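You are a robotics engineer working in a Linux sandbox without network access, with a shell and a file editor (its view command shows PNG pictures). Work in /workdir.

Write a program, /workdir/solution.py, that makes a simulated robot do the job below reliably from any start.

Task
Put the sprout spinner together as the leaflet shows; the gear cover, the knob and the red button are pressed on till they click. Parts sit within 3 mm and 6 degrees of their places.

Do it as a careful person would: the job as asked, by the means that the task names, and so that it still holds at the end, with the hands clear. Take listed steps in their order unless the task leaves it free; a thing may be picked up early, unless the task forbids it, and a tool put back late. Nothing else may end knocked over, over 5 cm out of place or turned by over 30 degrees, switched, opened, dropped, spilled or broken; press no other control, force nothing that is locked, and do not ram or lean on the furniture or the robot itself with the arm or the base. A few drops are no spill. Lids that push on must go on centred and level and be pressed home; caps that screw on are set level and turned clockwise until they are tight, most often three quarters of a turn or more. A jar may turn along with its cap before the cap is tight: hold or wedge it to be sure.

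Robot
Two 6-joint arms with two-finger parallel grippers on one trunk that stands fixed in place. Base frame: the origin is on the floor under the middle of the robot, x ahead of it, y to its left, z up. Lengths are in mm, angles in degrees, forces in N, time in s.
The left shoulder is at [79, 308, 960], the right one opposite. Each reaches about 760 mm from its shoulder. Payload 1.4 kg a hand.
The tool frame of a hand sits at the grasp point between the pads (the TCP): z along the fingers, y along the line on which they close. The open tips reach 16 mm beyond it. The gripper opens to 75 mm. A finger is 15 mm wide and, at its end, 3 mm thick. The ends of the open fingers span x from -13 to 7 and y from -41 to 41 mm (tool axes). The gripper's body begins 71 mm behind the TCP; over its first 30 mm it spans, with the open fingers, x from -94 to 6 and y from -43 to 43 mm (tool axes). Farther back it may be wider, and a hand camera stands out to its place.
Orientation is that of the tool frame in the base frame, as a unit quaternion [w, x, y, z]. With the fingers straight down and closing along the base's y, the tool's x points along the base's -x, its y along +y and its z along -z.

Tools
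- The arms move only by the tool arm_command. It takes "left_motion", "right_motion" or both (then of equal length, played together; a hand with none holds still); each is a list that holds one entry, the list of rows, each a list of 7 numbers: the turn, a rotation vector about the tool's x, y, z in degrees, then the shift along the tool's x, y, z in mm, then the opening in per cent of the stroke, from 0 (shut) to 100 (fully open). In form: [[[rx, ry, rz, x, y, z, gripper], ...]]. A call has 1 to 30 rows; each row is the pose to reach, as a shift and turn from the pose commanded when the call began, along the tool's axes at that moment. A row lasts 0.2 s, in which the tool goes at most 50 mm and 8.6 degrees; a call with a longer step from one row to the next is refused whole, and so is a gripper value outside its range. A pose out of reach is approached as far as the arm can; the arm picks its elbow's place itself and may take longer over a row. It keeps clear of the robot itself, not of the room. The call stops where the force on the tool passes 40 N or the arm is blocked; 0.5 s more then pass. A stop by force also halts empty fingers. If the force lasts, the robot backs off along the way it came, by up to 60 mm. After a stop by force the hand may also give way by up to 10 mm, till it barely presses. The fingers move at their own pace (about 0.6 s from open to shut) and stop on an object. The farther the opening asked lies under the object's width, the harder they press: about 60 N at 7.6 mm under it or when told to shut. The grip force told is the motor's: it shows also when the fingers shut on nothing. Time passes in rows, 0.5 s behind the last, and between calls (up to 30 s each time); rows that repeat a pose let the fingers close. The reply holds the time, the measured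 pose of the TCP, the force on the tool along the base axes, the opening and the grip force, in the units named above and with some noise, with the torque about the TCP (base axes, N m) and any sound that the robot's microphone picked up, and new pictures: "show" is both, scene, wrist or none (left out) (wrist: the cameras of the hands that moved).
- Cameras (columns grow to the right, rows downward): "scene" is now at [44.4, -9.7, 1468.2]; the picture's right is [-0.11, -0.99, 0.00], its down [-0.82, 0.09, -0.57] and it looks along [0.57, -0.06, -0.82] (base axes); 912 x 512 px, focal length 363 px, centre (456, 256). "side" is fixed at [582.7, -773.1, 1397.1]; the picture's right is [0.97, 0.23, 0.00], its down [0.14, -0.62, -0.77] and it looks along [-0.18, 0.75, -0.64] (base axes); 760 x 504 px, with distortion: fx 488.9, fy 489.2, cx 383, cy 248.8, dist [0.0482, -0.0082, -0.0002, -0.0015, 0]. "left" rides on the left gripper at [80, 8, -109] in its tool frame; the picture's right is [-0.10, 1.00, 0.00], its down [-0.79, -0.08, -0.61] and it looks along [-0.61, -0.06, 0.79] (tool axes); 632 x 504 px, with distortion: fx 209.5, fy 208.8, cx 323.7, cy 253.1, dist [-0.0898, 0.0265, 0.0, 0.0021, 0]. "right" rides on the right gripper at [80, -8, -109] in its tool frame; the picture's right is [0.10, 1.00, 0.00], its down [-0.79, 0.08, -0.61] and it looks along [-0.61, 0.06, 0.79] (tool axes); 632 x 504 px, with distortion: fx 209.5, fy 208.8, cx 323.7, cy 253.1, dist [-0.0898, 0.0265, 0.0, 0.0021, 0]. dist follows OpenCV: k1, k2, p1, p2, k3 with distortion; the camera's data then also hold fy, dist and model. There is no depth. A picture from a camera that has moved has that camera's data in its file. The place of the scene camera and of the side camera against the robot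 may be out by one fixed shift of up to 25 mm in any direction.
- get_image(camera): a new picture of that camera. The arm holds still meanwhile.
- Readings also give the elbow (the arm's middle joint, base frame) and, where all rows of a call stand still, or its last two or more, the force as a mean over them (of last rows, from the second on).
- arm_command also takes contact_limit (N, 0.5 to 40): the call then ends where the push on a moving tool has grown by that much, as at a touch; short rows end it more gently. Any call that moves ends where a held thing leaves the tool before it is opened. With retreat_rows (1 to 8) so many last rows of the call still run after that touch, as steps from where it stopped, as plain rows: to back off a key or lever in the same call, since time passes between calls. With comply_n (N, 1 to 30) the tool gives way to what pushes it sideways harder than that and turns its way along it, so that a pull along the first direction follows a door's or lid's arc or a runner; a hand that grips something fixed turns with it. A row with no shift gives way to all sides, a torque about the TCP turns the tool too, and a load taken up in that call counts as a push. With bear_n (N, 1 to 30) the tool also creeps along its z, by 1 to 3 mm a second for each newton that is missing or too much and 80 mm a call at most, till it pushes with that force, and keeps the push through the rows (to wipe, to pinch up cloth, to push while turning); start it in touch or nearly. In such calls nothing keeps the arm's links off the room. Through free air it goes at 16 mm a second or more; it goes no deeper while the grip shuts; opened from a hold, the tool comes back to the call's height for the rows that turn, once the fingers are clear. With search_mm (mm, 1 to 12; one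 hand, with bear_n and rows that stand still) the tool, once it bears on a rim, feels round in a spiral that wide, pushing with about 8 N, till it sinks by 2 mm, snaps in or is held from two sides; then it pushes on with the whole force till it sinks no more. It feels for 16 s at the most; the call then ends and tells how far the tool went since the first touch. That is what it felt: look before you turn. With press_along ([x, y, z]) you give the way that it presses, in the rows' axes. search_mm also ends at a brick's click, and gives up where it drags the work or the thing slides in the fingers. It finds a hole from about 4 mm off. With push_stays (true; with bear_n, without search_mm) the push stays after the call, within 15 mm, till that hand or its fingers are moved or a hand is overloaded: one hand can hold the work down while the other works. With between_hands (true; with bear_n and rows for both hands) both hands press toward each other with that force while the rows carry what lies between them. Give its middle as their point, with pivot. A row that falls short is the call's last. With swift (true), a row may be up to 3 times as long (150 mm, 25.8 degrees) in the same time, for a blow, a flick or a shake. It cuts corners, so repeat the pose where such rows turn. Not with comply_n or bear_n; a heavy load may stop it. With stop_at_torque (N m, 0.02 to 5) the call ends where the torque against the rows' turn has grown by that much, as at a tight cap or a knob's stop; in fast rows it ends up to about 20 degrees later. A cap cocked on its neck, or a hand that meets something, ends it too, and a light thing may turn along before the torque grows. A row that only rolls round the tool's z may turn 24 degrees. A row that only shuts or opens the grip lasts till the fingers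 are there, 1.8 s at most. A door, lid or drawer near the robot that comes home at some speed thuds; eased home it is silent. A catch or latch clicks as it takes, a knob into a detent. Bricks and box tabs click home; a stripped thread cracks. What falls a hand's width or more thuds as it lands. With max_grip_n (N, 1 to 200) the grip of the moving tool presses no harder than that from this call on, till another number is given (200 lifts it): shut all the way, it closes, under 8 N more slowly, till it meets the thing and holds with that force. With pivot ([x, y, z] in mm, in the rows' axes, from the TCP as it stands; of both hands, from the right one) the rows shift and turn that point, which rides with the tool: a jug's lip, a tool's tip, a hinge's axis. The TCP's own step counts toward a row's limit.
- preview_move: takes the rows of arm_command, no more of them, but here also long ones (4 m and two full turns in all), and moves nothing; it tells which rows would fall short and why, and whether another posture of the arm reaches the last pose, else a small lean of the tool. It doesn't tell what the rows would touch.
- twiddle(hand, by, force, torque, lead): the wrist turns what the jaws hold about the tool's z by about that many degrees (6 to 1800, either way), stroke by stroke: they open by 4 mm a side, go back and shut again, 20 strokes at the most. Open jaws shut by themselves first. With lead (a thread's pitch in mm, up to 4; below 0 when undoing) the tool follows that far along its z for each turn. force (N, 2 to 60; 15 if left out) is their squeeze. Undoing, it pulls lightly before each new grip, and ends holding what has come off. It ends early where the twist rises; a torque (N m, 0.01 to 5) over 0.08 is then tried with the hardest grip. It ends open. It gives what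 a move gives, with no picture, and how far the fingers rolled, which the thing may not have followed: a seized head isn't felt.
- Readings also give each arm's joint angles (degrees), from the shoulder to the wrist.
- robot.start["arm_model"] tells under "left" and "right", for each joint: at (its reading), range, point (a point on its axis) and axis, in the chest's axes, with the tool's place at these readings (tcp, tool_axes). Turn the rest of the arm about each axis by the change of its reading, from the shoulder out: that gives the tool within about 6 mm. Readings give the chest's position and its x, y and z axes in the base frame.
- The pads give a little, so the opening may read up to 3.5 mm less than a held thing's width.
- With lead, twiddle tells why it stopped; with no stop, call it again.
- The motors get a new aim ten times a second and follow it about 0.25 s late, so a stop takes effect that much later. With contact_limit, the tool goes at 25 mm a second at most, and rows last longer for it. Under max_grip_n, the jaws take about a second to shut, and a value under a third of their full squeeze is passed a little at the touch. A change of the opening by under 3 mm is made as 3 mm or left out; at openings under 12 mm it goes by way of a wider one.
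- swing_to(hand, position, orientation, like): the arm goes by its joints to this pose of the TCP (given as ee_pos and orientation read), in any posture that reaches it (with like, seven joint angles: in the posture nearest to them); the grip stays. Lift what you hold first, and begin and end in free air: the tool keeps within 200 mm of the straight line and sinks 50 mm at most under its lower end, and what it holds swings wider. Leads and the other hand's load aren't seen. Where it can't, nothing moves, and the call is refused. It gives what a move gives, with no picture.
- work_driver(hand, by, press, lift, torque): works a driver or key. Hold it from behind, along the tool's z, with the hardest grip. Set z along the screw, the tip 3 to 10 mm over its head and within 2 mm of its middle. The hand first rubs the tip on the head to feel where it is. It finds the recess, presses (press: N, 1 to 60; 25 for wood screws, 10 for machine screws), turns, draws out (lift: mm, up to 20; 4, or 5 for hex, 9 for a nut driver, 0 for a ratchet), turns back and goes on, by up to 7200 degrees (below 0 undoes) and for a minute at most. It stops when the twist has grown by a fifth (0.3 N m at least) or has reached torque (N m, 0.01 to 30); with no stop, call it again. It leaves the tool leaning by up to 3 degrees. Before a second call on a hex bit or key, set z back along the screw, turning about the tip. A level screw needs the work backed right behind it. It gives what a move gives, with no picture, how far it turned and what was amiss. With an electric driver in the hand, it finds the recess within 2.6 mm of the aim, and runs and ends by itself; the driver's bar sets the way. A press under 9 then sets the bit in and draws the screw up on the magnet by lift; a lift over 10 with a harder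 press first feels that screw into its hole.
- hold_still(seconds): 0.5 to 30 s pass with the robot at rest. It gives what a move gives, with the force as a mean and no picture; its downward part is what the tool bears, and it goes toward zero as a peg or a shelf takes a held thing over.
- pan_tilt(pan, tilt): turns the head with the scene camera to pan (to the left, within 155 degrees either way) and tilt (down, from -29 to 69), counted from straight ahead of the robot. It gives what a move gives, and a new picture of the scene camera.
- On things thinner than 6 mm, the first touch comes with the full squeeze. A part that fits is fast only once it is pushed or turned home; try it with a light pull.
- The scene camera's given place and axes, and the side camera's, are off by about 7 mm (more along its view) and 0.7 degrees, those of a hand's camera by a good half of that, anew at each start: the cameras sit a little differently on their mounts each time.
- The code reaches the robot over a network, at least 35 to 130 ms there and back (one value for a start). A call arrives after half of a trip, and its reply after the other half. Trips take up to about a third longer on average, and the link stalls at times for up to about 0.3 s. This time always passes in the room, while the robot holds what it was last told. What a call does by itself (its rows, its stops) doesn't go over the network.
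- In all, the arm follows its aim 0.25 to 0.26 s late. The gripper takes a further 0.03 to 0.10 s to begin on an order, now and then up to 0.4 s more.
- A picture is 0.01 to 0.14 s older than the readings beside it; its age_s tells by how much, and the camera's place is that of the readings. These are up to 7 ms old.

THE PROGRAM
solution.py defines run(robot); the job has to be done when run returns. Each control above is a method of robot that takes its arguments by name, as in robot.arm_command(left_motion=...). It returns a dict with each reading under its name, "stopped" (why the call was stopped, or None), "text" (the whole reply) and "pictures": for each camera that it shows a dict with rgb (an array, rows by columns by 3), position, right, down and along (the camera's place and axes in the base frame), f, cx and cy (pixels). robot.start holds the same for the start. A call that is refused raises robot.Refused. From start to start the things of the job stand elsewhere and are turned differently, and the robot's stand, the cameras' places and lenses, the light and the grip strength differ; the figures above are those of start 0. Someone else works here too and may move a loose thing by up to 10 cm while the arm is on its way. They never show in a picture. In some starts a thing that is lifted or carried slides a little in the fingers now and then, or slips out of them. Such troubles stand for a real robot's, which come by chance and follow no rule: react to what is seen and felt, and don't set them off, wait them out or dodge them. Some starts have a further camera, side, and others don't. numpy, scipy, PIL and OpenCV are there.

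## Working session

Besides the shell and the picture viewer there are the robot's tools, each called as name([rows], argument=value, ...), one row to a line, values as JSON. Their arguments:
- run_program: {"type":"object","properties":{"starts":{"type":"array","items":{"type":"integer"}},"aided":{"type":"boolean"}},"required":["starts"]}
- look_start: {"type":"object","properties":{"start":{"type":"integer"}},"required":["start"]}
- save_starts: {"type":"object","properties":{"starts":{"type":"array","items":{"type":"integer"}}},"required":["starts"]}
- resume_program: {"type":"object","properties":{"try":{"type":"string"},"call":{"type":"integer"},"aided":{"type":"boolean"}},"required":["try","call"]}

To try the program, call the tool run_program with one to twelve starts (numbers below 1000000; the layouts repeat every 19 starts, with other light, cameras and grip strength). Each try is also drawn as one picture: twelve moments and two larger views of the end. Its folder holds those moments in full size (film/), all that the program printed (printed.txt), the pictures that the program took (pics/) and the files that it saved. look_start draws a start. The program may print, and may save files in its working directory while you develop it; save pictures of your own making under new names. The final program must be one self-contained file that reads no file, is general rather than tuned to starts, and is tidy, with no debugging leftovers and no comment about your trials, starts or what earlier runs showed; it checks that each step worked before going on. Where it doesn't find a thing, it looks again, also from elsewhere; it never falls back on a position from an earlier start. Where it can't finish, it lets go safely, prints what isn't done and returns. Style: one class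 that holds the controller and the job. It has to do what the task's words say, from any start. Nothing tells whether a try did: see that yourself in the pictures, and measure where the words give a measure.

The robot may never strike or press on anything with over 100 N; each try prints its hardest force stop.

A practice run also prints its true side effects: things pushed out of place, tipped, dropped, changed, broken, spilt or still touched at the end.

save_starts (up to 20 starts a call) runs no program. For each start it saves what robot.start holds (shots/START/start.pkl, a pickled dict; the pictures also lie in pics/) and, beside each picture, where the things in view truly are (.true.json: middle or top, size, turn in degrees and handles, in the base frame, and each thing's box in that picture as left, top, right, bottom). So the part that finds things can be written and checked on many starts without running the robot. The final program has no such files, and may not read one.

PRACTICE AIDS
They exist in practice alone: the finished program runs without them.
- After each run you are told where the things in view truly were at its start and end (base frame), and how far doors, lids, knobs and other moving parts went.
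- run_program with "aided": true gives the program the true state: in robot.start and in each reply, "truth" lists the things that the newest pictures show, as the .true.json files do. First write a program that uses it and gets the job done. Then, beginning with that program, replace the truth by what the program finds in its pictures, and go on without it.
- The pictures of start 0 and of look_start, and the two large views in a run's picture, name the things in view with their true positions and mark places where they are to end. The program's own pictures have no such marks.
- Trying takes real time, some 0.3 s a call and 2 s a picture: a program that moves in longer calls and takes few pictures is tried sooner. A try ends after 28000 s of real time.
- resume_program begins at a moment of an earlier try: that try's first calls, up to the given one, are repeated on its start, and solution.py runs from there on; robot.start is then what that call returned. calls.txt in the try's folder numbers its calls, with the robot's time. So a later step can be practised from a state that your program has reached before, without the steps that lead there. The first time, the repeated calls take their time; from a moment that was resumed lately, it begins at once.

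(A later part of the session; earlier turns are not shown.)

```bash
cd /workdir && cat src/c_vision.py src/d_arm.py src/e_belief.py
```

```text
# ---------------------------------------------------------------- pictures

DARK = 25.0
COLOUR_METRIC = np.linalg.inv(0.3 ** 2 + 0.12 ** 2 * np.eye(3))
EDGE_NOISE = 0.7


def make_view(picture):
    axes = np.array([picture["right"], picture["down"], picture["along"]], float).T
    return Record(image=cv2.GaussianBlur(picture["rgb"].astype(np.float32), (0, 0), 0.6),
                  focal=np.array([picture["f"], picture.get("fy", picture["f"])]),
                  centre=np.array([picture["cx"], picture["cy"]]),
                  dist=np.array(picture.get("dist", np.zeros(5)), float),
                  told=pose(square_up(axes), picture["position"]))


def project(view, X):
    """Pixels of points in the camera's frame."""
    x, y = np.moveaxis(X[..., :2] / np.maximum(X[..., 2:], 1), -1, 0)
    k1, k2, p1, p2, k3 = view.dist
    r = np.minimum(x * x + y * y, 8)
    g = 1 + r * (k1 + r * (k2 + r * k3))
    bent = [x * g + 2 * p1 * x * y + p2 * (r + 2 * x * x), y * g + p1 * (r + 2 * y * y) + 2 * p2 * x * y]
    return np.stack(bent, -1) * view.focal + view.centre


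def rays(view, pixels):
    pixels = np.asarray(pixels, float)
    X = np.concatenate([(pixels - view.centre) / view.focal, np.ones(pixels.shape[:-1] + (1,))], -1)
    for _ in range(12):
        X[..., :2] += 0.8 * (pixels - project(view, X)) / view.focal
    return unit(X)


def sample(image, pixels):
    pixels = np.asarray(pixels, np.float32)
    return cv2.remap(image, pixels[..., 0], pixels[..., 1], cv2.INTER_LINEAR, borderMode=cv2.BORDER_REPLICATE)


def in_picture(view, X, margin=6):
    u, (rows, columns) = project(view, X), view.image.shape[:2]
    return (X[..., 2] > 15) & (u > margin).all(-1) & (u < (columns - margin, rows - margin)).all(-1)


def expected_edges(view, shape, T, others, up, limit=420):
    """The edges of a shape at T that the camera sees, and the step in colour that each should show.

    others holds (shape, pose) of what may stand before or behind it; all is in the camera's frame.
    """
    eye = inv(T)[:3, 3]
    P, tangent, N, bend = contours(shape, eye)
    chosen = np.nonzero(in_picture(view, apply(T, P)))[0]
    chosen = chosen[::1 + len(chosen) // (3 * limit)]
    start = P[chosen] + N[chosen] * 1.6 * shape.cell
    chosen = chosen[np.isinf(first_hit(shape, start, np.broadcast_to(eye, start.shape)))]
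    whole = len(chosen)
    for other, at in others:
        X = apply(inv(at) @ T, P[chosen] + N[chosen] * 0.4 + unit(eye - P[chosen]) * 3.0)
        chosen = chosen[np.isinf(first_hit(other, X, np.broadcast_to(inv(at)[:3, 3], X.shape)))]
    shown = len(chosen) / max(whole, 1)
    chosen = chosen[np.linspace(0, len(chosen) - 1, min(len(chosen), limit)).astype(int)]
    P, tangent, N, bend = P[chosen], tangent[chosen], N[chosen], bend[chosen, None]
    sight = unit(P - eye)
    right = np.cross(sight, tangent)
    clear = norm(right) > 0.35
    right = unit(right)
    across = np.cross(N, tangent)
    start = P + (N * 0.7 + right * np.sign((right * N).sum(1))[:, None]) * 1.6 * shape.cell
    depth, behind = np.full(len(P), 1.0), np.tile(TABLE, (len(P), 1)).astype(float)
    for other, at in [(shape, T), *others]:
        to = inv(at) @ T
        hit = first_hit(other, apply(to, start), apply(to, start + 300 * sight))
        behind[hit < depth] = other.colour * (0.75 if other is shape else 0.9)
        depth = np.minimum(depth, hit)
    colours = [behind.copy(), behind.copy()]
    for side in (-1, 1):
        normal = N * np.cos(bend) + side * across * np.sin(bend)
        spread = side * across * np.cos(bend) - N * np.sin(bend)
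        lit = shape.colour * (1 - shape.shading * np.minimum(1 - normal @ (T[:3, :3].T @ up), 1.3))[:, None]
        facing, on_right = (normal * sight).sum(1) < -0.03, (spread * right).sum(1) > 0
        colours[1][facing & on_right] = lit[facing & on_right]
        colours[0][facing & ~on_right] = lit[facing & ~on_right]
    step = np.log(colours[1] + DARK) - np.log(colours[0] + DARK)
    filters = step @ COLOUR_METRIC
    contrast = (filters * step).sum(1)
    good = clear & (contrast > 0.12)
    return Record(P=P[good], tangent=tangent[good], filters=(filters / (contrast[:, None] + 1e-9))[good],
                  trust=np.minimum(np.sqrt(contrast[good]) / 1.5, 1), shown=shown)


def edge_slopes(view, edges, T):
    """Pixels and normals of the edges, and how far a nudge of T moves each along its normal."""
    X = apply(T, edges.P)
    u = project(view, X)
    t = unit(project(view, X + 0.2 * edges.tangent @ T[:3, :3].T) - u)
    n = np.c_[-t[:, 1], t[:, 0]]
    G = np.stack([((project(view, X + 0.01 * e) - u) * n).sum(1) / 0.01 for e in np.eye(3)], 1)
    return u, n, np.c_[G, np.cross(X - T[:3, 3], G)]


def edge_response(view, edges, u, n, reach):
    """For each edge and each half pixel across it: the step found there, as a share of the expected one."""
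    offsets = np.arange(-reach - 1, reach + 1.01, 0.5)
    line = u[:, None] + offsets[:, None] * n[:, None]
    along = np.c_[n[:, 1], -n[:, 0]][:, None]
    colour = sum(sample(view.image, line + a * along) for a in (-0.7, 0.7)) / 2 + DARK
    if reach > 3:
        level = (np.log(colour) * edges.filters[:, None]).sum(2)
    else:
        level = (colour * (edges.filters / colour.mean(1))[:, None]).sum(2)
    return 1.6 * (level[:, 4:] - level[:, :-4])


def fit_edges(view, edges, T, prior, covariance, search=True):
    """The pose near the prior at which the edges lie on the picture's, with what the picture tells of it."""
    stiffness = np.linalg.inv(covariance)
    if search:
        spread, dice = np.linalg.cholesky(covariance), np.random.RandomState(0)
        for scale in (1.0, 0.55, 0.3, 0.15):
            u, n, J = edge_slopes(view, edges, T)
            pixels = scale * np.median(norm(J @ spread))
            if pixels < 0.45:
                break
            few, reach = slice(None, None, 1 + len(u) // 220), int(np.clip(3.5 * pixels, 4, 24))
            found = np.clip(edge_response(view, edges, u, n, reach)[few], 0, 0.7) * edges.trust[few, None]
            found = cv2.GaussianBlur(found.astype(np.float32), (0, 1), 0.3 + 0.5 * pixels)
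            tries = np.vstack([np.zeros(6), dice.randn(900, 6) @ spread.T * scale * 1.2])
            at = np.clip(np.rint((tries @ J[few].T + reach) * 2), 0, 4 * reach).astype(int)
            off = tries + gap(T, prior)
            score = found[np.arange(len(found)), at].mean(1) - 0.0015 * ((off @ stiffness) * off).sum(1)
            T = nudge(T, tries[score.argmax()])
    for width in (1.5, 1.0, 0.7, 0.7):
        u, n, J = edge_slopes(view, edges, T)
        found, offsets = edge_response(view, edges, u, n, 3), np.arange(-2.5, 2.6, 0.5)
        a, b, c = found[:, :-2], found[:, 1:-1], found[:, 2:]
        merit = np.where((b > a) & (b >= c) & (b > 0.08), np.minimum(b, 1) * np.exp(-(offsets / width) ** 2 / 4), 0)
        best = (np.arange(len(u)), merit.argmax(1))
        miss = (offsets + 0.25 * (a - c) / np.minimum(a - 2 * b + c, -1e-6))[best]
        strength = np.where(merit[best] > 0, np.clip(b[best] / 0.4 - 0.2, 0, 1), 0)
        step = np.zeros(6)
        for _ in range(3):
            left = miss - J @ step
            weight = edges.trust * strength / (1 + (left / (0.6 * width)) ** 2) ** 2
            told = J.T @ (J * weight[:, None]) / EDGE_NOISE ** 2
            pull = J.T @ (weight * miss) / EDGE_NOISE ** 2
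            step = np.linalg.solve(told + stiffness, pull - stiffness @ gap(T, prior))
        T = nudge(T, step)
    agree = edges.trust * strength * np.exp(-(miss - J @ step) ** 2 / 1.0)
    return Record(T=T, told=told, pull=pull - told @ step, quality=agree.sum() / edges.trust.sum())


def edge_support(view, edges, T, blur):
    """How much of the expected steps the picture shows within about blur pixels of the edges."""
    u, n, _ = edge_slopes(view, edges, T)
    found = np.clip(edge_response(view, edges, u, n, 4), 0, 0.7)
    near = np.exp(-0.5 * (np.arange(-4, 4.1, 0.5) / blur) ** 2)
    return (found @ near / near.sum() * edges.trust).sum(), edges.trust.sum()


def white_level(image):
    """The colour that walls and the table have in this camera."""
    pixels = image[::6, ::6].reshape(-1, 3) + 4
    bright, warm = pixels.mean(1), pixels[:, 0] / pixels[:, 2]
    chosen = (bright > np.percentile(bright, 55)) & (pixels.max(1) < 258)
    return np.median(pixels[chosen & (warm <= np.percentile(warm[chosen], 60))], 0)


def tint_masks(image, white):
    """The pixels of each colour. Grey plastic is bluer than a shadow, by a measure that the light on the wood gives."""
    level = np.log(image / white.astype(np.float32) + 0.06)
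    a, b, bright = level[..., 0] - level[..., 1], level[..., 1] - level[..., 2], (image / white).mean(2)
    wood, plain = (a > 0.09) & (b > a) & (b > 0.2) & (b < 0.62), (abs(a + 0.02) < 0.13) & (abs(b) < 0.18)
    lit = wood & (bright > 0.4)
    warmth = np.clip(np.median((a + b)[lit]), 0.47, 0.6) if lit.sum() > 2000 else 0.55
    dark = plain & (bright > 0.07) & (bright < 0.55)
    grey = dark & (cv2.dilate(tidy(dark & (a + b < 1.4 * warmth - 0.75), 2), np.ones((7, 7), np.uint8)) > 0)
    return {"green": (a < -0.04) & (b > 0.3), "yellow": (a > 0.05) & (a < 0.7) & (b > 0.62), "red": a > 0.8, "wood": wood,
            "grey": grey, "white": plain & ~grey & (bright > 0.42), "shade": plain & ~grey & (bright <= 0.42)}


def tidy(mask, size):
    """A mask without its specks."""
    return cv2.morphologyEx(mask.astype(np.uint8), cv2.MORPH_OPEN, np.ones((size, size), np.uint8))


def fit_board(view, T, covariance):
    """A rough pose of the board: all wood lies within its outline, and little of the white table."""
    _, labels, stats, _ = cv2.connectedComponentsWithStats(tidy(view.tints["wood"], 3))
    wood, spread = (labels > 0) & (stats[:, 4] > 0.3 * stats[1:, 4].max(initial=0))[labels], np.linalg.cholesky(covariance)
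    blurred = cv2.GaussianBlur(wood.astype(np.float32), (0, 0), 7)
    chance = (0.03 + 4 * blurred * (1 - blurred)).ravel().astype(float)
    row, column = np.divmod(np.random.RandomState(0).choice(wood.size, 2500, p=chance / chance.sum()), wood.shape[1])
    sights, worth = rays(view, np.c_[column, row]), (wood - 0.6 * view.tints["white"] - 0.2 * view.tints["shade"])[row, column]

    def misfit(x, blur):
        at, out = nudge(T, spread @ x), np.inf
        eye, ray = inv(at)[:3, 3], sights @ at[:3, :3]
        for level in (0, -BOARD[2]):
            far = (eye[2] - level) / np.maximum(-ray[:, 2:], 0.02)
            slope = np.hypot(1, ray[:, :2] / np.maximum(-ray[:, 2:], 0.02))
            out = np.minimum(out, ((abs(eye + far * ray)[:, :2] - BOARD[:2]) / (far * slope)).max(1) * view.focal[0])
        return x @ x - abs(worth) @ np.log(0.2 + expit(-np.sign(worth) * out / blur))

    x = np.zeros(6)
    for blur in (24, 12, 6, 3, 1.5):
        x = minimize(misfit, x, args=(blur,), options={"maxiter": 25, "eps": 1e-4}).x
    return nudge(T, spread @ x)


def patch_scores(view, mask, board, on_board, radius, height, length=0):
    """Places on the table, and how well a round or oblong patch of the mask shows at each."""
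    x, y = np.meshgrid(np.arange(-260.0, 300, 2), np.arange(-640.0, 640, 2))
    places = np.stack([x, y, 0 * x], -1)
    pixels = project(view, apply(board, places + height * UP))
    top, motley = (sample(m.astype(np.float32), pixels) for m in (mask, tidy(~np.any(list(view.tints.values()), 0), 2)))
    if on_board:
        top *= (abs(x) < BOARD[0] - 6) & (abs(y) < BOARD[1] - 6)
    u, v = 2 * np.mgrid[-50:51, -50:51]
    scores = []
    for t in np.arange(0, 180, 22.5 if length else 180) * DEG:
        r = np.hypot(np.maximum(abs(u * np.cos(t) + v * np.sin(t)) - length / 2, 0), v * np.cos(t) - u * np.sin(t))
        disc, around = r < radius, (r > radius + 7) & (r < radius + 22)
        scores.append(cv2.filter2D(top, -1, (disc / disc.sum() - 0.8 * around / around.sum()).astype(np.float32)))
    score = np.max(scores, 0) - cv2.GaussianBlur(motley, (0, 0), 10)
    return places, np.where((x > -BOARD[0] - 25) & (x < BOARD[0] + 20) & (abs(y) < 570), score, -1)


def outline_planes(view, mask, centre, radius):
    """Normals of planes through the camera that touch the patch of the mask nearest to centre, or None."""
    size = view.focal[0] * radius / norm(centre)
    joined = cv2.morphologyEx(mask.astype(np.uint8), cv2.MORPH_CLOSE, np.ones((3, 3), np.uint8))
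    _, labels, stats, middles = cv2.connectedComponentsWithStats(cv2.morphologyEx(joined, cv2.MORPH_OPEN, np.ones((2, 2), np.uint8)))
    off = norm(middles - project(view, centre)) / (size + 25)
    merit = np.where(off < 1.5, np.minimum(stats[:, 4] / size ** 2, 1) * np.exp(-off ** 2), 0)[1:]
    if not len(merit) or merit.max() < 0.08:
        return None
    corners = cv2.convexHull(np.argwhere(labels == 1 + merit.argmax())[:, ::-1].astype(np.float32))[:, 0]
    sights = rays(view, corners - 0.5 + 0.3 * unit(corners - corners.mean(0)))
    axis = unit(sights.mean(0))
    t = np.arange(24) * np.pi / 12
    out = np.c_[np.cos(t), np.sin(t), 0 * t] @ turn_onto(UP, axis).T
    return unit(out - np.outer(((sights / (sights @ axis)[:, None]) @ out.T).max(0), axis))


def fit_outlines(part, normals, offsets):
    """Poses at which the part touches these planes (normal . x = offset), each with its misfit in mm."""
    corners = part.hull[::1 + len(part.hull) // 160]

    def misfit(R):
        reach = offsets - np.concatenate([(normals @ some @ corners.T).max(2) for some in np.array_split(R, 1 + len(R) // 200)])
        weight = np.ones_like(reach)
        for _ in range(3):
            A = normals.T * weight[:, None]
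            p = np.linalg.solve(A @ normals + 1e-6 * np.eye(3), A @ reach[..., None])[..., 0]
            weight = 1 / (1 + (reach - p @ normals.T) ** 2)
        return -np.log(weight).mean(1), p

    n = np.arange(150)
    height, about = 1 - 2 * n / 149, n * 2.39996
    ups = np.c_[np.sqrt(1 - height ** 2) * np.cos(about), np.sqrt(1 - height ** 2) * np.sin(about), height]
    spins = range(0, 360, 15) if part.symmetry == 360 else [0]
    R = np.array([turn_onto(UP, up) for up in ups])[:, None] @ np.array([rz(spin) for spin in spins])
    R, dice, found = R.reshape(-1, 3, 3), np.random.RandomState(0), []
    cost = misfit(R)[0]
    for k in range(6):
        best = R[cost.argmin() if k else cost[:len(spins)].argmin()]
        like = (R * best).sum((1, 2)) > 2.5 if part.symmetry == 360 else R[:, :, 2] @ best[:, 2] > 0.75
        cost[like] = np.inf
        for scale in (7, 4, 2, 1):
            tries = Rotation.from_rotvec(np.vstack([np.zeros(3), dice.randn(40, 3)]) * scale * DEG).as_matrix() @ best
            value, p = misfit(tries)
            best, entry = tries[value.argmin()], (np.sqrt(value.min()), pose(tries[value.argmin()], p[value.argmin()]))
        found.append(entry)
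    return sorted(found, key=lambda entry: entry[0])


# ---------------------------------------------------------------- arms (joint angles in radians)

AXES = (2, 1, 1, 1, 0, 2)


def turns(axis, angles):
    """Poses turned about the x, y or z axis by each of the angles."""
    T = np.tile(np.eye(4), np.shape(angles) + (1, 1))
    i, j = (axis + 1) % 3, (axis + 2) % 3
    T[..., i, i] = T[..., j, j] = np.cos(angles)
    T[..., j, i], T[..., i, j] = np.sin(angles), -np.sin(angles)
    return T


def make_arm(model, chest):
    """Link lengths and joint limits, with the angles counted from the arm stretched upward."""
    at, limits, points, axes = (np.delete(np.array(model[k], float), 2, 0) for k in ("at", "range", "point", "axis"))
    points += chest
    tool = pose(square_up(np.array(model["tool_axes"]).T), np.add(model["tcp"], chest))
    wrist = points[4] + axes[4] * ((points[5] - points[4]) @ axes[4])
    lengths = norm(np.diff([*points[1:4], wrist], axis=0))
    links = [shift(*points[0, :2], points[1, 2]), shift(norm((points[1] - points[0])[:2])),
             *[shift(z=length) for length in lengths], np.eye(4), shift(*-apply(inv(tool), wrist))]
    arm = Record(links=links, lengths=lengths)
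    q = solve_arm(arm, tool)
    sense = np.sign((joint_axes(arm, q)[0] * axes).sum(1))
    arm.low, arm.high = np.sort(q[:, None] + sense[:, None] * (limits - at[:, None]) * DEG).T + [[3 * DEG], [-3 * DEG]]
    arm.low[2] = 27 * DEG
    return arm


def arm_frames(arm, q):
    frames = [np.eye(4)]
    for k, axis in enumerate(AXES):
        frames.append(frames[-1] @ arm.links[k] @ turns(axis, q[..., k]))
    return frames[1:] + [frames[-1] @ arm.links[6]]


def joint_axes(arm, q):
    """The joints' axes, and the nudge of the tool for a turn of each joint."""
    frames = arm_frames(arm, q)
    axes = np.array([T[:3, axis] for T, axis in zip(frames, AXES)])
    levers = frames[-1][:3, 3] - np.array(frames[:6])[:, :3, 3]
    return axes, np.c_[np.cross(axes, levers), axes].T


def solve_arm(arm, T):
    """Joint angles for tool poses; out of reach, the elbow comes out straight."""
    upper, fore, link = arm.lengths
    x, y, z = np.moveaxis((T @ inv(arm.links[6]))[..., :3, 3] - arm.links[0][:3, 3], -1, 0)
    swing = np.arctan2(y, x)
    R = turns(2, -swing) @ T
    pitch = np.arctan2(R[..., 0, 2], R[..., 2, 2]) % (2 * np.pi)
    out, up = np.hypot(x, y) - arm.links[1][0, 3] - link * np.sin(pitch), z - link * np.cos(pitch)
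    elbow = np.arccos(np.clip((out ** 2 + up ** 2 - upper ** 2 - fore ** 2) / (2 * upper * fore), -1, 1))
    shoulder = np.arctan2(out, up) - np.arctan2(fore * np.sin(elbow), upper + fore * np.cos(elbow))
    return np.stack([swing, shoulder, elbow, pitch - shoulder - elbow, -np.arcsin(np.clip(R[..., 1, 2], -1, 1)),
                     np.arctan2(R[..., 1, 0], R[..., 1, 1])], -1)


def slack(arm, q):
    """Degrees left to the nearest joint limit."""
    return np.minimum(q - arm.low, arm.high - q).min(-1) / DEG


def tool_poses(arm, q):
    return arm_frames(arm, np.asarray(q))[-1]


def aimed(p, yaw, pitch):
    """The tool at p with the fingers pitched from straight down toward the heading yaw."""
    return pose(rz(yaw) @ rot([0, (180 - pitch) * DEG, 0]), p)


def raised(T, height):
    T = np.array(T)
    T[..., 2, 3] += height
    return T


def paced(arm, path, pace):
    """A path of joint angles in rows of at most pace mm, eased at both ends."""
    T = tool_poses(arm, path)
    turned = np.arccos(np.clip(((T[1:, :3, :3] * T[:-1, :3, :3]).sum((1, 2)) - 1) / 2, -1, 1)) / DEG
    effort = np.r_[0, np.cumsum(np.maximum(norm(np.diff(T[:, :3, 3], axis=0)) / pace, turned / min(7, pace / 2)) + 1e-9)]
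    rows = int(effort[-1]) + 3
    speed = np.minimum(np.minimum(np.arange(rows), np.arange(rows)[::-1]) / 3 + 1 / 3, 1)
    return np.stack([np.interp(np.cumsum(speed) / speed.sum() * effort[-1], effort, joint) for joint in np.transpose(path)], 1)


# ---------------------------------------------------------------- the job

SIDES = {"left": 1, "right": -1}
STIFFNESS = np.array([80.0, 80, 80, 10, 10, 10]) * 1000
PLAY = 0.1 * DEG
VIEWS = ("last view", "older view", "oldest view")


class Mishap(Exception):
    """A step did not work out; the job goes on with a fresh look."""


class Assembler:
    """Keeps track of arms, cameras and parts in one Kalman filter, and builds the spinner with it."""

    def __init__(self, robot):
        self.robot, self.reply, self.parts = robot, robot.start, make_parts()
        self.board = make_shape([box(-BOARD[0], BOARD[0], -BOARD[1], BOARD[1], -BOARD[2], 0)], WOOD, 2.0)
        self.ring, self.ring_field = make_shape([RING], WOOD, 0.5), make_field([RING], 1.5)
        self.glass = make_shape([lathe([(0, 0), (64, 0), (75, 76), (0, 76)])], WHITE, 2.0)
        self.fingers = {sign: finger_shape(sign) for sign in (-1, 1)}
        self.palm = make_shape([box(-95, 10, -45, 45, -200, -60)], BLACK, 2.5)
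        self.nodes, self.known, self.placed, self.white, self.views, self.arms = {}, set(), [], {}, [], {}
        self.P = np.zeros((6 * 23, 6 * 23))
        for side in SIDES:
            arm = self.arms[side] = make_arm(robot.start["arm_model"][side], robot.start["chest position"])
            arm.q = arm.aim = solve_arm(arm, self.told_pose(side))
            arm.lag, arm.held, arm.opening, arm.unsure = np.zeros(6), None, 75.0, False
            arm.width = robot.start[side + "_gripper_width"]
            self.add(side + " base", None, np.eye(4), np.zeros((6, 6)))
            lever = carry(-arm.links[0][:3, 3])
            self.loosen(side + " base", lever @ np.diag([9, 4, 3, 0.3 * DEG, 0.7 * DEG, 0.3 * DEG]) ** 2 @ lever.T)
            self.add(side + " offsets", None, np.zeros(6), np.diag([0.8, 0.8, 0.8, 3, 3, 3]) ** 2 * DEG ** 2)
            self.add(side + " play", None, np.zeros(6), PLAY ** 2 * np.eye(6))
            mount = inv(self.told_pose(side)) @ make_view(robot.start["pictures"][side]).told
            self.add(side + " camera", side, mount, twice(mount) @ doubt(2.5, 7, 0.45, 0.45) @ twice(mount).T)
        self.add("scene camera", None, make_view(robot.start["pictures"]["scene"]).told, doubt(16, 16, 0.8, 0.8))

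    # ------------------------------------------------------------ the filter: a tree of frames with their errors

    def add(self, name, parent, value, covariance):
        """Starts a frame (or six joint angles) anew, with an error of its own."""
        slot = self.nodes[name].slot if name in self.nodes else slice(6 * len(self.nodes), 6 * len(self.nodes) + 6)
        self.nodes[name] = Record(slot=slot, parent=parent, value=value)
        self.P[slot] = self.P[:, slot] = 0
        self.P[slot, slot] = covariance

    def loosen(self, name, covariance):
        slot = self.nodes[name].slot
        self.P[slot, slot] += covariance

    def locate(self, name):
        """A frame's pose in the room, and how it depends on all errors."""
        if name is None:
            return np.eye(4), np.zeros((6, len(self.P)))
        if name in self.arms:
            q = self.arms[name].q + self.joint_errors(name)
            parent, local, own = name + " base", tool_poses(self.arms[name], q), joint_axes(self.arms[name], q)[1]
            slots = [self.nodes[name + " offsets"].slot, self.nodes[name + " play"].slot]
        else:
            node = self.nodes[name]
            parent, local, own, slots = node.parent, node.value, np.eye(6), [node.slot]
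        above, J = self.locate(parent)
        J = carry(above[:3, :3] @ local[:3, 3]) @ J
        for slot in slots:
            J[:, slot] += twice(above) @ own
        return above @ local, J

    def relative(self, name, frame):
        (A, Ja), (B, Jb) = self.locate(name), self.locate(frame)
        return inv(B) @ A, twice(B).T @ (Ja - carry(A[:3, 3] - B[:3, 3]) @ Jb)

    def at(self, name, frame=None):
        return self.relative(name, frame)[0]

    def attach(self, name, parent, like=None):
        """Makes a frame ride on another one from now on, where it (or the frame like) is."""
        T, J = self.relative(like or name, parent)
        if name not in self.nodes:
            self.add(name, parent, T, 0)
        change = np.eye(len(self.P))
        change[self.nodes[name].slot] = J
        self.P = change @ self.P @ change.T
        self.nodes[name] = Record(slot=self.nodes[name].slot, parent=parent, value=T)

    def absorb(self, name, frame, T, told, pull=0.0):
        """Takes in that one frame lies at T in another, given the information matrix and what still pulls at T."""
        start, step = dict(self.nodes), np.zeros(len(self.P))
        for _ in range(3):
            now, J = self.relative(name, frame)
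            gain = self.P @ J.T @ np.linalg.inv(np.eye(6) + told @ J @ self.P @ J.T)
            step = gain @ (told @ (gap(T, now) + J @ step) + pull)
            for key, node in start.items():
                value = node.value + step[node.slot] if node.value.ndim == 1 else nudge(node.value, step[node.slot])
                self.nodes[key] = Record(slot=node.slot, parent=node.parent, value=value)
        P = self.P - gain @ told @ J @ self.P
        self.P = (P + P.T) / 2

    def assume(self, name, frame, T, covariance):
        self.absorb(name, frame, T, np.linalg.inv(covariance))

    def joint_errors(self, side):
        return self.nodes[side + " offsets"].value + self.nodes[side + " play"].value

    def joints(self, side, T):
        """The readings at which the tool truly is at T."""
        return solve_arm(self.arms[side], inv(self.nodes[side + " base"].value) @ T) - self.joint_errors(side)

    def tools(self, side, q):
        return self.nodes[side + " base"].value @ tool_poses(self.arms[side], q + self.joint_errors(side))
```

```bash
cd /workdir && cat src/f_motion.py src/g_seeing.py
```

```text
    # ------------------------------------------------------------ moving

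    def told_pose(self, side):
        w, x, y, z = self.reply[side + "_orientation"]
        return pose(Rotation.from_quat([x, y, z, w]).as_matrix(), self.reply[side + "_ee_pos"])

    def read(self, reply):
        self.reply = reply
        for side, arm in self.arms.items():
            q, play = solve_arm(arm, self.told_pose(side)), self.nodes[side + " play"]
            kept = np.exp(-np.maximum(abs(q - arm.q) / DEG - 0.1, 0) / 20)
            self.P[play.slot] *= kept[:, None]
            self.P[:, play.slot] *= kept
            self.loosen(side + " play", np.diag(1 - kept ** 2) * PLAY ** 2)
            self.loosen(side + " offsets", np.diag(1 - kept ** 2) * (PLAY / 3) ** 2)
            play.value = play.value * kept
            arm.q, arm.width, arm.force = q, reply[side + "_gripper_width"], np.array(reply[side + "_wrist_force"])

    def play(self, side, aims, **options):
        """Sends rows of aims for the joints; a stop is a mishap."""
        arm, self.sounds = self.arms[side], ""
        for first in range(0, len(aims), 30):
            some = aims[first:first + 30]
            rows = [[*rotvec(T) / DEG, *T[:3, 3], arm.opening / 0.75]
                    for T in inv(tool_poses(arm, arm.aim)) @ tool_poses(arm, some)]
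            last = options if first + 30 >= len(aims) else {}
            self.read(self.robot.arm_command(**{side + "_motion": [np.round(rows, 4).tolist()]}, **last))
            arm.aim, self.sounds = some[-1], self.sounds + self.reply["text"]
            if self.reply["stopped"] or "out of reach" in self.reply["text"]:
                arm.aim = arm.q
                raise Mishap(f"the {side} arm was stopped: {self.reply['stopped'] or 'out of reach'}")

    def line(self, side, start, goal):
        """Joint readings along the straight way between two tool poses."""
        way = gap(goal, start)
        return self.joints(side, np.array([nudge(start, way * share) for share in np.linspace(0, 1, 12)]))

    def within_limits(self, side, q):
        arm = self.arms[side]
        return np.clip(q, arm.low - 1.5 * DEG, arm.high + 1.5 * DEG)

    def glide(self, side, way, pace, **options):
        """Shifts the aim straight along a short way, so that joints that need not move stay as they are."""
        arm, start = self.arms[side], self.tools(side, self.arms[side].aim - self.arms[side].lag)
        path = self.within_limits(side, self.line(side, start, nudge(start, np.r_[way, 0, 0, 0])) + arm.lag)
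        rows = paced(arm, path, pace)
        self.play(side, np.vstack([rows, rows[-1]]), **options)

    def grip(self, side, opening, **options):
        arm = self.arms[side]
        arm.opening = opening
        self.play(side, np.array([arm.aim] * 4), **options)

    def route(self, side, goal):
        """Legs of joint readings that lead up, over whatever stands in the way, and down to the goal."""
        arm, best = self.arms[side], None
        start = self.tools(side, arm.aim - arm.lag)
        for height in min(start[2, 3], goal[2, 3]) + np.arange(0, 300, 15):
            up, down = (self.within_limits(side, self.line(side, T, raised(T, max(height - T[2, 3], 0)))) for T in (start, goal))
            over = np.linspace(up[-1], down[-1], 30)
            room = self.room(side, self.tools(side, over), max(arm.width, arm.opening)).min()
            if best is None or room > best[0] + 1:
                best = room, [leg for leg in (up, over, down[::-1]) if abs(leg[-1] - leg[0]).max() > 1e-4]
            if room > 13:
                break
        if best[0] < 3:
            raise Mishap(f"no free way for the {side} hand")
        return best[1]

    def travel(self, side, goal, **options):
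        arm = self.arms[side]
        if arm.unsure:
            self.regain(side)
        rows = [arm.aim[None]]
        for leg in self.route(side, goal):
            upright = norm(np.diff(tool_poses(arm, leg[[0, -1]])[:, :2, 3], axis=0)) < 3
            rows.append(paced(arm, self.within_limits(side, leg + arm.lag), 15 if upright else 25 if arm.held else 35))
        self.play(side, np.vstack([*rows, rows[-1][-1], rows[-1][-1]]), **options)
        if abs(arm.aim - arm.q).max() > 2.5 * DEG:
            arm.aim = arm.q + np.clip(arm.aim - arm.q, -1.5 * DEG, 1.5 * DEG)

    def park(self, side, **options):
        goal = aimed((400, 370 * SIDES[side], 1120), 10 * SIDES[side], 62)
        if options or norm(gap(goal, self.at(side))[:3]) > 40:
            self.travel(side, goal, **options)

    def miss(self, side, goal, point):
        """How far a point that rides with the tool is beside its goal, with a share for the tool's turn."""
        now = self.at(side)
        return max(norm((apply(goal, point) - apply(now, point))[:2]), norm(gap(goal, now)[3:]) / DEG / 2.5)

    def settle(self, side, goal, point, tolerance):
        """Brings the tool exactly to the goal: the sticky joints always come from the same side, and their lag is learnt."""
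        arm, target = self.arms[side], self.joints(side, goal)
        away = self.joints(side, raised(goal, 8)) - target
        away += np.array([0.6, 0, np.copysign(0.6, away[2]), 0, 1.0, 1.5]) * DEG
        shares = np.array([0.5, 1, 1, 0.7, 0.4, 0.2, 0.08, 0, 0])[:, None]
        for attempt in range(6):
            aim = target + arm.lag
            aims = aim + shares * away
            aims[0] = (arm.aim + aims[1]) / 2
            self.play(side, self.within_limits(side, aims))
            arm.lag = np.clip(arm.lag + (target - arm.q) * (0.6 if attempt else 0.9), -4 * DEG, 4 * DEG)
            if self.miss(side, goal, point) < tolerance * (1 + attempt / 5):
                break
        arm.lag = arm.aim - arm.q

    def overdrive(self, side):
        """How far the aim lies below the tool, beyond its usual lag."""
        arm = self.arms[side]
        return self.at(side)[2, 3] - self.tools(side, arm.aim - arm.lag)[2, 3]

    def descend(self, side, depth, pace):
        """Goes straight down by depth, or till something holds the tool up; gives what is left of the way."""
        level = self.at(side)[2, 3] - depth
        for _ in range(6):
            self.glide(side, -(depth + 0.8) * UP, pace)
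            depth, pace = self.at(side)[2, 3] - level, 1.5
            if depth < 0.3 or self.overdrive(side) > 7:
                break
        return depth

    def twist(self, side, degrees):
        """Turns the held part to and fro about the upright through it, as far as there is room."""
        arm = self.arms[side]
        start, axis = self.tools(side, arm.aim - arm.lag), self.at(arm.held)[:3, 3]
        spins = degrees * np.sin(np.linspace(0, 2 * np.pi, 12 + int(0.75 * degrees)))
        turned = shift(*axis) @ turns(2, spins * DEG) @ shift(*-axis)
        q = self.joints(side, turned @ start)
        room = self.room(side, turned @ self.at(side), arm.width, load=False)
        bad = spins[(slack(arm, q) < 0) | (room < min(room[0] - 0.5, 1))]
        q = q[(spins < bad[bad > 0].min(initial=99)) & (spins > bad[bad < 0].max(initial=-99))]
        self.play(side, np.vstack([q, q[-1]]) + arm.lag)

    def push(self, side, force):
        """Presses straight down on what the hand already touches, and eases off again."""
        arm, rest = self.arms[side], self.arms[side].aim
        extra = joint_axes(arm, arm.q)[1].T @ np.r_[-force * UP, 0, 0, 0] / STIFFNESS
        self.play(side, rest + np.r_[np.linspace(0.1, 1, 10), 1, 1][:, None] * extra)
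        heard, pressed = self.sounds, arm.force
        self.play(side, rest + np.r_[np.linspace(0.8, 0, 5), 0][:, None] * extra)
        return heard + self.sounds, pressed

    def feel(self, side, width):
        """Lets the robot feel round for a hole under the held part, and eases off after it."""
        arm, down = self.arms[side], -UP @ self.at(side)[:3, :3]
        rows = [[0, 0, 0, 0, 0, 0, arm.opening / 0.75]] * 5
        self.read(self.robot.arm_command(**{side + "_motion": [rows]}, bear_n=9, search_mm=width, press_along=down.tolist()))
        self.sounds, arm.unsure = self.reply["text"], True
        arm.aim = self.joints(side, raised(self.at(side), -max(self.reply[side + "_mean force"][2], 0)))

    def regain(self, side):
        """Gives the arm a known aim again, in free air."""
        arm, T = self.arms[side], self.told_pose(side)
        x, y, z, w = Rotation.from_matrix(T[:3, :3]).as_quat()
        aim = arm.q
        self.read(self.robot.swing_to(hand=side, position=T[:3, 3].tolist(), orientation=[w, x, y, z],
                                      like=self.reply[side + "_joint angles"]))
        arm.aim, arm.unsure, arm.lag = aim, False, np.zeros(6)

    # ------------------------------------------------------------ seeing

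    def shoot(self, camera):
        """A view from the last reply's picture, or a new one; its camera's pose stays in the filter for a while."""
        if camera not in (self.reply.get("pictures") or {}):
            self.reply = {**self.reply, "pictures": self.robot.get_image(camera=camera)["pictures"]}
        view = make_view(self.reply["pictures"].pop(camera))
        view.tints = tint_masks(view.image, self.white.setdefault(camera, white_level(view.image)))
        view.frame = self.views.pop(0).frame if len(self.views) == len(VIEWS) else VIEWS[len(self.views)]
        view.side, view.hand = camera, []
        self.attach(view.frame, None, like=camera + " camera")
        if camera in self.arms:
            tool, width = self.at(camera, camera + " camera"), self.arms[camera].width
            view.hand = [(self.fingers[s], tool @ shift(y=s * width / 2)) for s in (-1, 1)] + [(self.palm, tool)]
        self.views.append(view)
        return view

    def around(self, view, name):
        """What else may stand before or behind a thing in a view."""
        others = [(self.parts[other].shape, self.at(other, view.frame)) for other in sorted(self.known - {name})]
        board = self.at("board", view.frame)
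        return view.hand + others + [(self.ring, board)] + [(self.board, board @ shift(z=-1.5))] * (name != "board")

    def match(self, view, name, extra=0.0, guess=None):
        """Fits a thing's edges to a view from where it is believed or guessed to be; None where too little of it shows."""
        shape = self.board if name == "board" else self.parts[name].shape
        prior, J = self.relative(name, view.frame)
        others, up = self.around(view, name), self.at(view.frame)[2, :3]
        distance, radius = norm(apply(prior, (shape.low + shape.high) / 2)), norm(shape.high - shape.low) / 3
        pixel, sight = distance / view.focal[0], twice(turn_onto(UP, prior[:3, 3]))
        tilt = 0.1 + 0.3 * pixel / radius / DEG
        floor = sight @ doubt(0.08 + 0.15 * pixel, 0.2 + 0.3 * pixel * distance / radius, tilt, tilt) @ sight.T
        spread = J @ self.P @ J.T + floor
        T, near = (prior, spread + extra) if guess is None else (guess, extra)
        middle = T
        for search in (True, False):
            edges = expected_edges(view, shape, T, others, up)
            if edges.trust.sum() < 12 or edges.shown < 0.2:
                return None
            fit = fit_edges(view, edges, T, middle, near, search)
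            T = fit.T
        soften = np.linalg.inv(np.eye(6) + fit.told @ floor)
        fit.told, fit.pull = soften @ fit.told, soften @ fit.pull
        fit.surprise = gap(T, prior) @ np.linalg.solve(spread, gap(T, prior))
        fit.cover = self.coverage(view, name, T, others)
        fit.good = fit.quality > 0.11 and fit.cover > 0.6
        return fit

    def coverage(self, view, name, T, others):
        """The share of a part's unhidden bulk at T that shows the part's colour."""
        if name == "board" or self.parts[name].tint == "white":
            return 1.0
        X = apply(T, self.parts[name].inner)
        X = X[in_picture(view, X)]
        for shape, at in others + [(self.glass, self.at(bowl, view.frame)) for bowl in self.known & {"bowl"}]:
            Y = apply(inv(at), X - 3 * unit(X))
            X = X[np.isinf(first_hit(shape, Y, np.broadcast_to(inv(at)[:3, 3], Y.shape)))]
        tint = self.parts[name].tint
        mask = (view.tints[tint] | view.tints["shade"] & (tint == "grey")).astype(np.float32)
        return sample(mask, project(view, X)[None]).mean() if len(X) > 8 else 1.0

    def track(self, view, name, slip=None):
        """Updates the belief from a view. slip is how far the thing may have moved unnoticed, in the room's axes."""
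        fit = self.match(view, name)
        if slip is not None:
            camera = twice(self.at(view.frame))
            wide = self.match(view, name, camera.T @ slip @ camera)
            if wide and wide.good and wide.surprise > 16 and (not fit or wide.quality > 1.12 * fit.quality or fit.surprise > 16):
                parent = twice(self.at(self.nodes[name].parent))
                self.loosen(name, parent.T @ slip @ parent)
                fit, wide.surprise = wide, 0
        if fit and fit.good and fit.surprise < 30:
            self.absorb(name, view.frame, fit.T, fit.told, fit.pull)
            return fit
        return None

    def look(self, side, but=()):
        """A hand's picture, in which the board and the nearest large parts tell where that hand truly is."""
        view = self.shoot(side)
        large = [name for name in self.known if name not in but and name != self.arms[side].held
                 and self.parts[name].radius > 45 and self.nodes[name].parent == "board"]
        for name in ["board"] + sorted(large, key=lambda name: norm(self.at(name, view.frame)[:3, 3]))[:2]:
            self.track(view, name)
        return view

    def calibrate_mount(self, side):
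        """Finds where the camera sits on its hand from the outline of the fingers."""
        view = self.shoot(side)
        prior, J = self.relative(side, side + " camera")
        fit = fit_edges(view, finger_edges(self.arms[side].width), prior, prior, J @ self.P @ J.T)
        soften = np.linalg.inv(np.eye(6) + fit.told @ doubt(0.15, 0.4, 0.15, 0.1))
        if fit.quality > 0.4:
            self.absorb(side, side + " camera", fit.T, soften @ fit.told, soften @ fit.pull)
        return fit

    def find_board(self, view):
        prior, J = self.relative("board", view.frame)
        spread = J @ self.P @ J.T + doubt(2, 2, 0.2, 0.2)
        near = np.linalg.inv(np.linalg.inv(spread) + np.linalg.inv(doubt(6, 10, 1.2, 0.8)))
        fit = self.match(view, "board", near, fit_board(view, prior, spread))
        if fit and fit.quality > 0.25:
            self.absorb("board", view.frame, fit.T, fit.told, fit.pull)
            return True
        return False

    def free_mask(self, view, name):
        """The pixels of a part's colour; those that the fingers or another known thing may account for count less."""
        part = self.parts[name]
        mask, free = view.tints[part.tint], np.ones(view.image.shape[:2], np.float32)
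        bodies = [(0.6 * (self.parts[other].tint != part.tint), apply(self.at(other, view.frame), self.parts[other].hull))
                  for other in self.known - {name}]
        bodies += [(0.6 * (part.tint != "grey"), apply(T, shape.corners)) for shape, T in view.hand[:2]]
        for share, X in sorted(bodies, key=lambda body: -body[0]):
            if (X[:, 2] > 15).all():
                outline = cv2.convexHull(project(view, X).astype(np.int32))
                cv2.polylines(cv2.fillConvexPoly(free, outline, share), [outline], True, share, 3)
        return mask * free

    def spot(self, view, name, tried=()):
        """The likeliest place of a part on the table, in the board's frame, leaving out the places tried."""
        part = self.parts[name]
        places, score = patch_scores(view, self.free_mask(view, name), self.at("board", view.frame),
                                     part.tint == "white", *part.spot)
        for place in tried:
            score[norm(places[..., :2] - place[:2]) < part.spot[0] + 20] = -1
        return places.reshape(-1, 3)[score.argmax()] if score.max() > 0.12 else None

    def viewpoint(self, side, point, size, swing, slant, least=0):
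        """A free tool pose from which the camera sees a thing well, about swing degrees off the arm's own heading."""
        radial, options = heading(point - self.arms[side].links[0][:3, 3]), []
        mount, near = self.nodes[side + " camera"].value[:3, 3], max(least, 45 + 1.5 * size)
        for turn, steep, below, far in product(range(-45, 46, 15), (-16, -8, 0, 8), range(10, 43, 8), (0, 15, 30, 50, 80, 120)):
            if below + (size + 5) / (near + far) / DEG < 54:
                sight = aimed(point, radial + swing + turn, slant + steep) @ shift(z=-near - far)
                T = sight @ pose(rot([0, (37.6 - below) * DEG, 0])) @ shift(*-mount)
                options.append(((turn / 20) ** 2 + (steep / 8) ** 2 + ((below - 18) / 20) ** 2 + far / 12, T))
        costs, poses = map(np.array, zip(*options))
        poses = poses[np.argsort(costs)]
        poses = poses[slack(self.arms[side], self.joints(side, poses)) > 3]
        if not len(poses):
            raise Mishap("a place is out of sight")
        for T in poses[self.room(side, poses, 75) > 12]:
            line = point + np.outer(np.arange(size + 10, 150, 3), unit(apply(T, mount) - point))
            if self.distances(line, near=point).min() > min(size, 8):
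                return T
        return poses[self.room(side, poses, 75).argmax()]

    def turn_right(self, views, name):
        """Tells from teeth, squares, ears or holes how a part is turned about its own axis."""
        for shape, spins in self.parts[name].keys:
            sums = np.zeros((len(spins), 2))
            for view in views:
                T, others, up = self.at(name, view.frame), self.around(view, name), self.at(view.frame)[2, :3]
                blur = 1.6 if self.parts[name].tint == "white" else 0.7
                for k, spin in enumerate(spins):
                    edges = expected_edges(view, shape, T @ pose(rz(spin)), others, up, limit=160)
                    if len(edges.P):
                        sums[k] += edge_support(view, edges, T @ pose(rz(spin)), blur)
            scores = sums[:, 0] / (sums[:, 1] + 0.3 * sums[:, 1].mean() + 1)
            self.spin_scores = scores
            node = self.nodes[name]
            node.value = node.value @ pose(rz(spins[scores.argmax()]))
            if len(spins) != len(self.parts[name].keys[-1][1]) or len(self.parts[name].keys) == 1:
                self.refit(views, name, node.value, doubt(1, 1, 2, 2))

    def turn_square(self, views, name):
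        shape, spins = self.parts[name].keys[-1]
        sums = np.zeros((len(spins), 2))
        for view in views:
            T, others, up = self.at(name, view.frame), self.around(view, name), self.at(view.frame)[2, :3]
            for k, spin in enumerate(spins):
                edges = expected_edges(view, shape, T @ pose(rz(spin)), others, up, limit=160)
                if len(edges.P):
                    sums[k] += edge_support(view, edges, T @ pose(rz(spin)), 0.9)
        self.spin_scores = scores = sums[:, 0] / (sums[:, 1] + 0.3 * sums[:, 1].mean() + 1)
        node = self.nodes[name]
        node.value = node.value @ pose(rz(spins[scores.argmax()]))

    def refit(self, views, name, T, covariance):
        """Fits a part to some views from a guess in the board's frame; gives the mean quality."""
        self.P, self.nodes = self.belief[0].copy(), dict(self.belief[1])
        self.add(name, "board", T, covariance)
        fits = [self.track(view, name) for view in views]
        return sum(fit.quality * min(fit.cover / 0.85, 1) for fit in fits if fit) / len(views)

    def rest(self, name):
        """A part that stands about upright on the board or the table does so exactly."""
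        T = self.at(name, "board")
        level = 0.0 if T[2, 3] > -BOARD[2] / 2 else -BOARD[2]
        if angle(T[:3, 2], UP) < 5 and abs(T[2, 3] - level) < 4:
            flat = pose(turn_onto(T[:3, 2], UP) @ T[:3, :3], (*T[:2, 3], level))
            self.assume(name, "board", flat, doubt(1e3, 0.3, 0.2, 1e3))

    def guesses(self, views, name, place):
        """Poses that a part near this place may have: as last seen, upright, or as the outline of its colour suggests."""
        part, normals, offsets = self.parts[name], [], []
        found = [self.at(name, "board")] if name in self.known else []
        if part.tint == "white":
            return found + [shift(*place)]
        for view in views:
            camera = self.at(view.frame, "board")
            planes = outline_planes(view, self.free_mask(view, name) > 0, apply(inv(camera), place + part.spot[1] * UP), part.radius)
            if planes is None:
                return found
            normals.append(planes @ camera[:3, :3].T)
            offsets.append(normals[-1] @ camera[:3, 3])
        fits = fit_outlines(part, np.vstack(normals), np.concatenate(offsets))
        return found + [T for misfit, T in fits if misfit < 1.25 * fits[0][0] + 0.15 or T[2, 2] > 0.98]

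    def identify(self, views, name, place):
        """Settles a part's pose from views of a place; False where it isn't there."""
        self.belief, part, trials = (self.P.copy(), dict(self.nodes)), self.parts[name], []
        for T in self.guesses(views, name, place):
            if part.tint == "white":
                self.add(name, "board", T, doubt(5, 1, 0.5, 1))
                self.turn_right(views, name)
                T = self.nodes[name].value
            quality = self.refit(views, name, T, doubt(2.5, 2.5, 5, 5) if part.tint != "white" else doubt(4, 1, 0.5, 3))
            T, afloat = self.nodes[name].value, self.distances(apply(self.at(name), part.cloud), (name,)).min()
            trials.append((quality * (1.25 if T[2, 2] > 0.98 else 1) / (1 + (afloat / 8) ** 2), quality, T))
        self.trials = trials
        merit, quality, T = max(trials, key=lambda trial: trial[0], default=(0, 0, None))
        if merit < 0.1:
            self.P, self.nodes = self.belief
            return False
        self.add(name, "board", T, 0)
        if part.tint != "white":
            self.turn_right(views, name)
        self.refit(views, name, self.nodes[name].value, doubt(1.5, 1.5, 3, 2))
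        self.rest(name)
        self.known.add(name)
        return True
```

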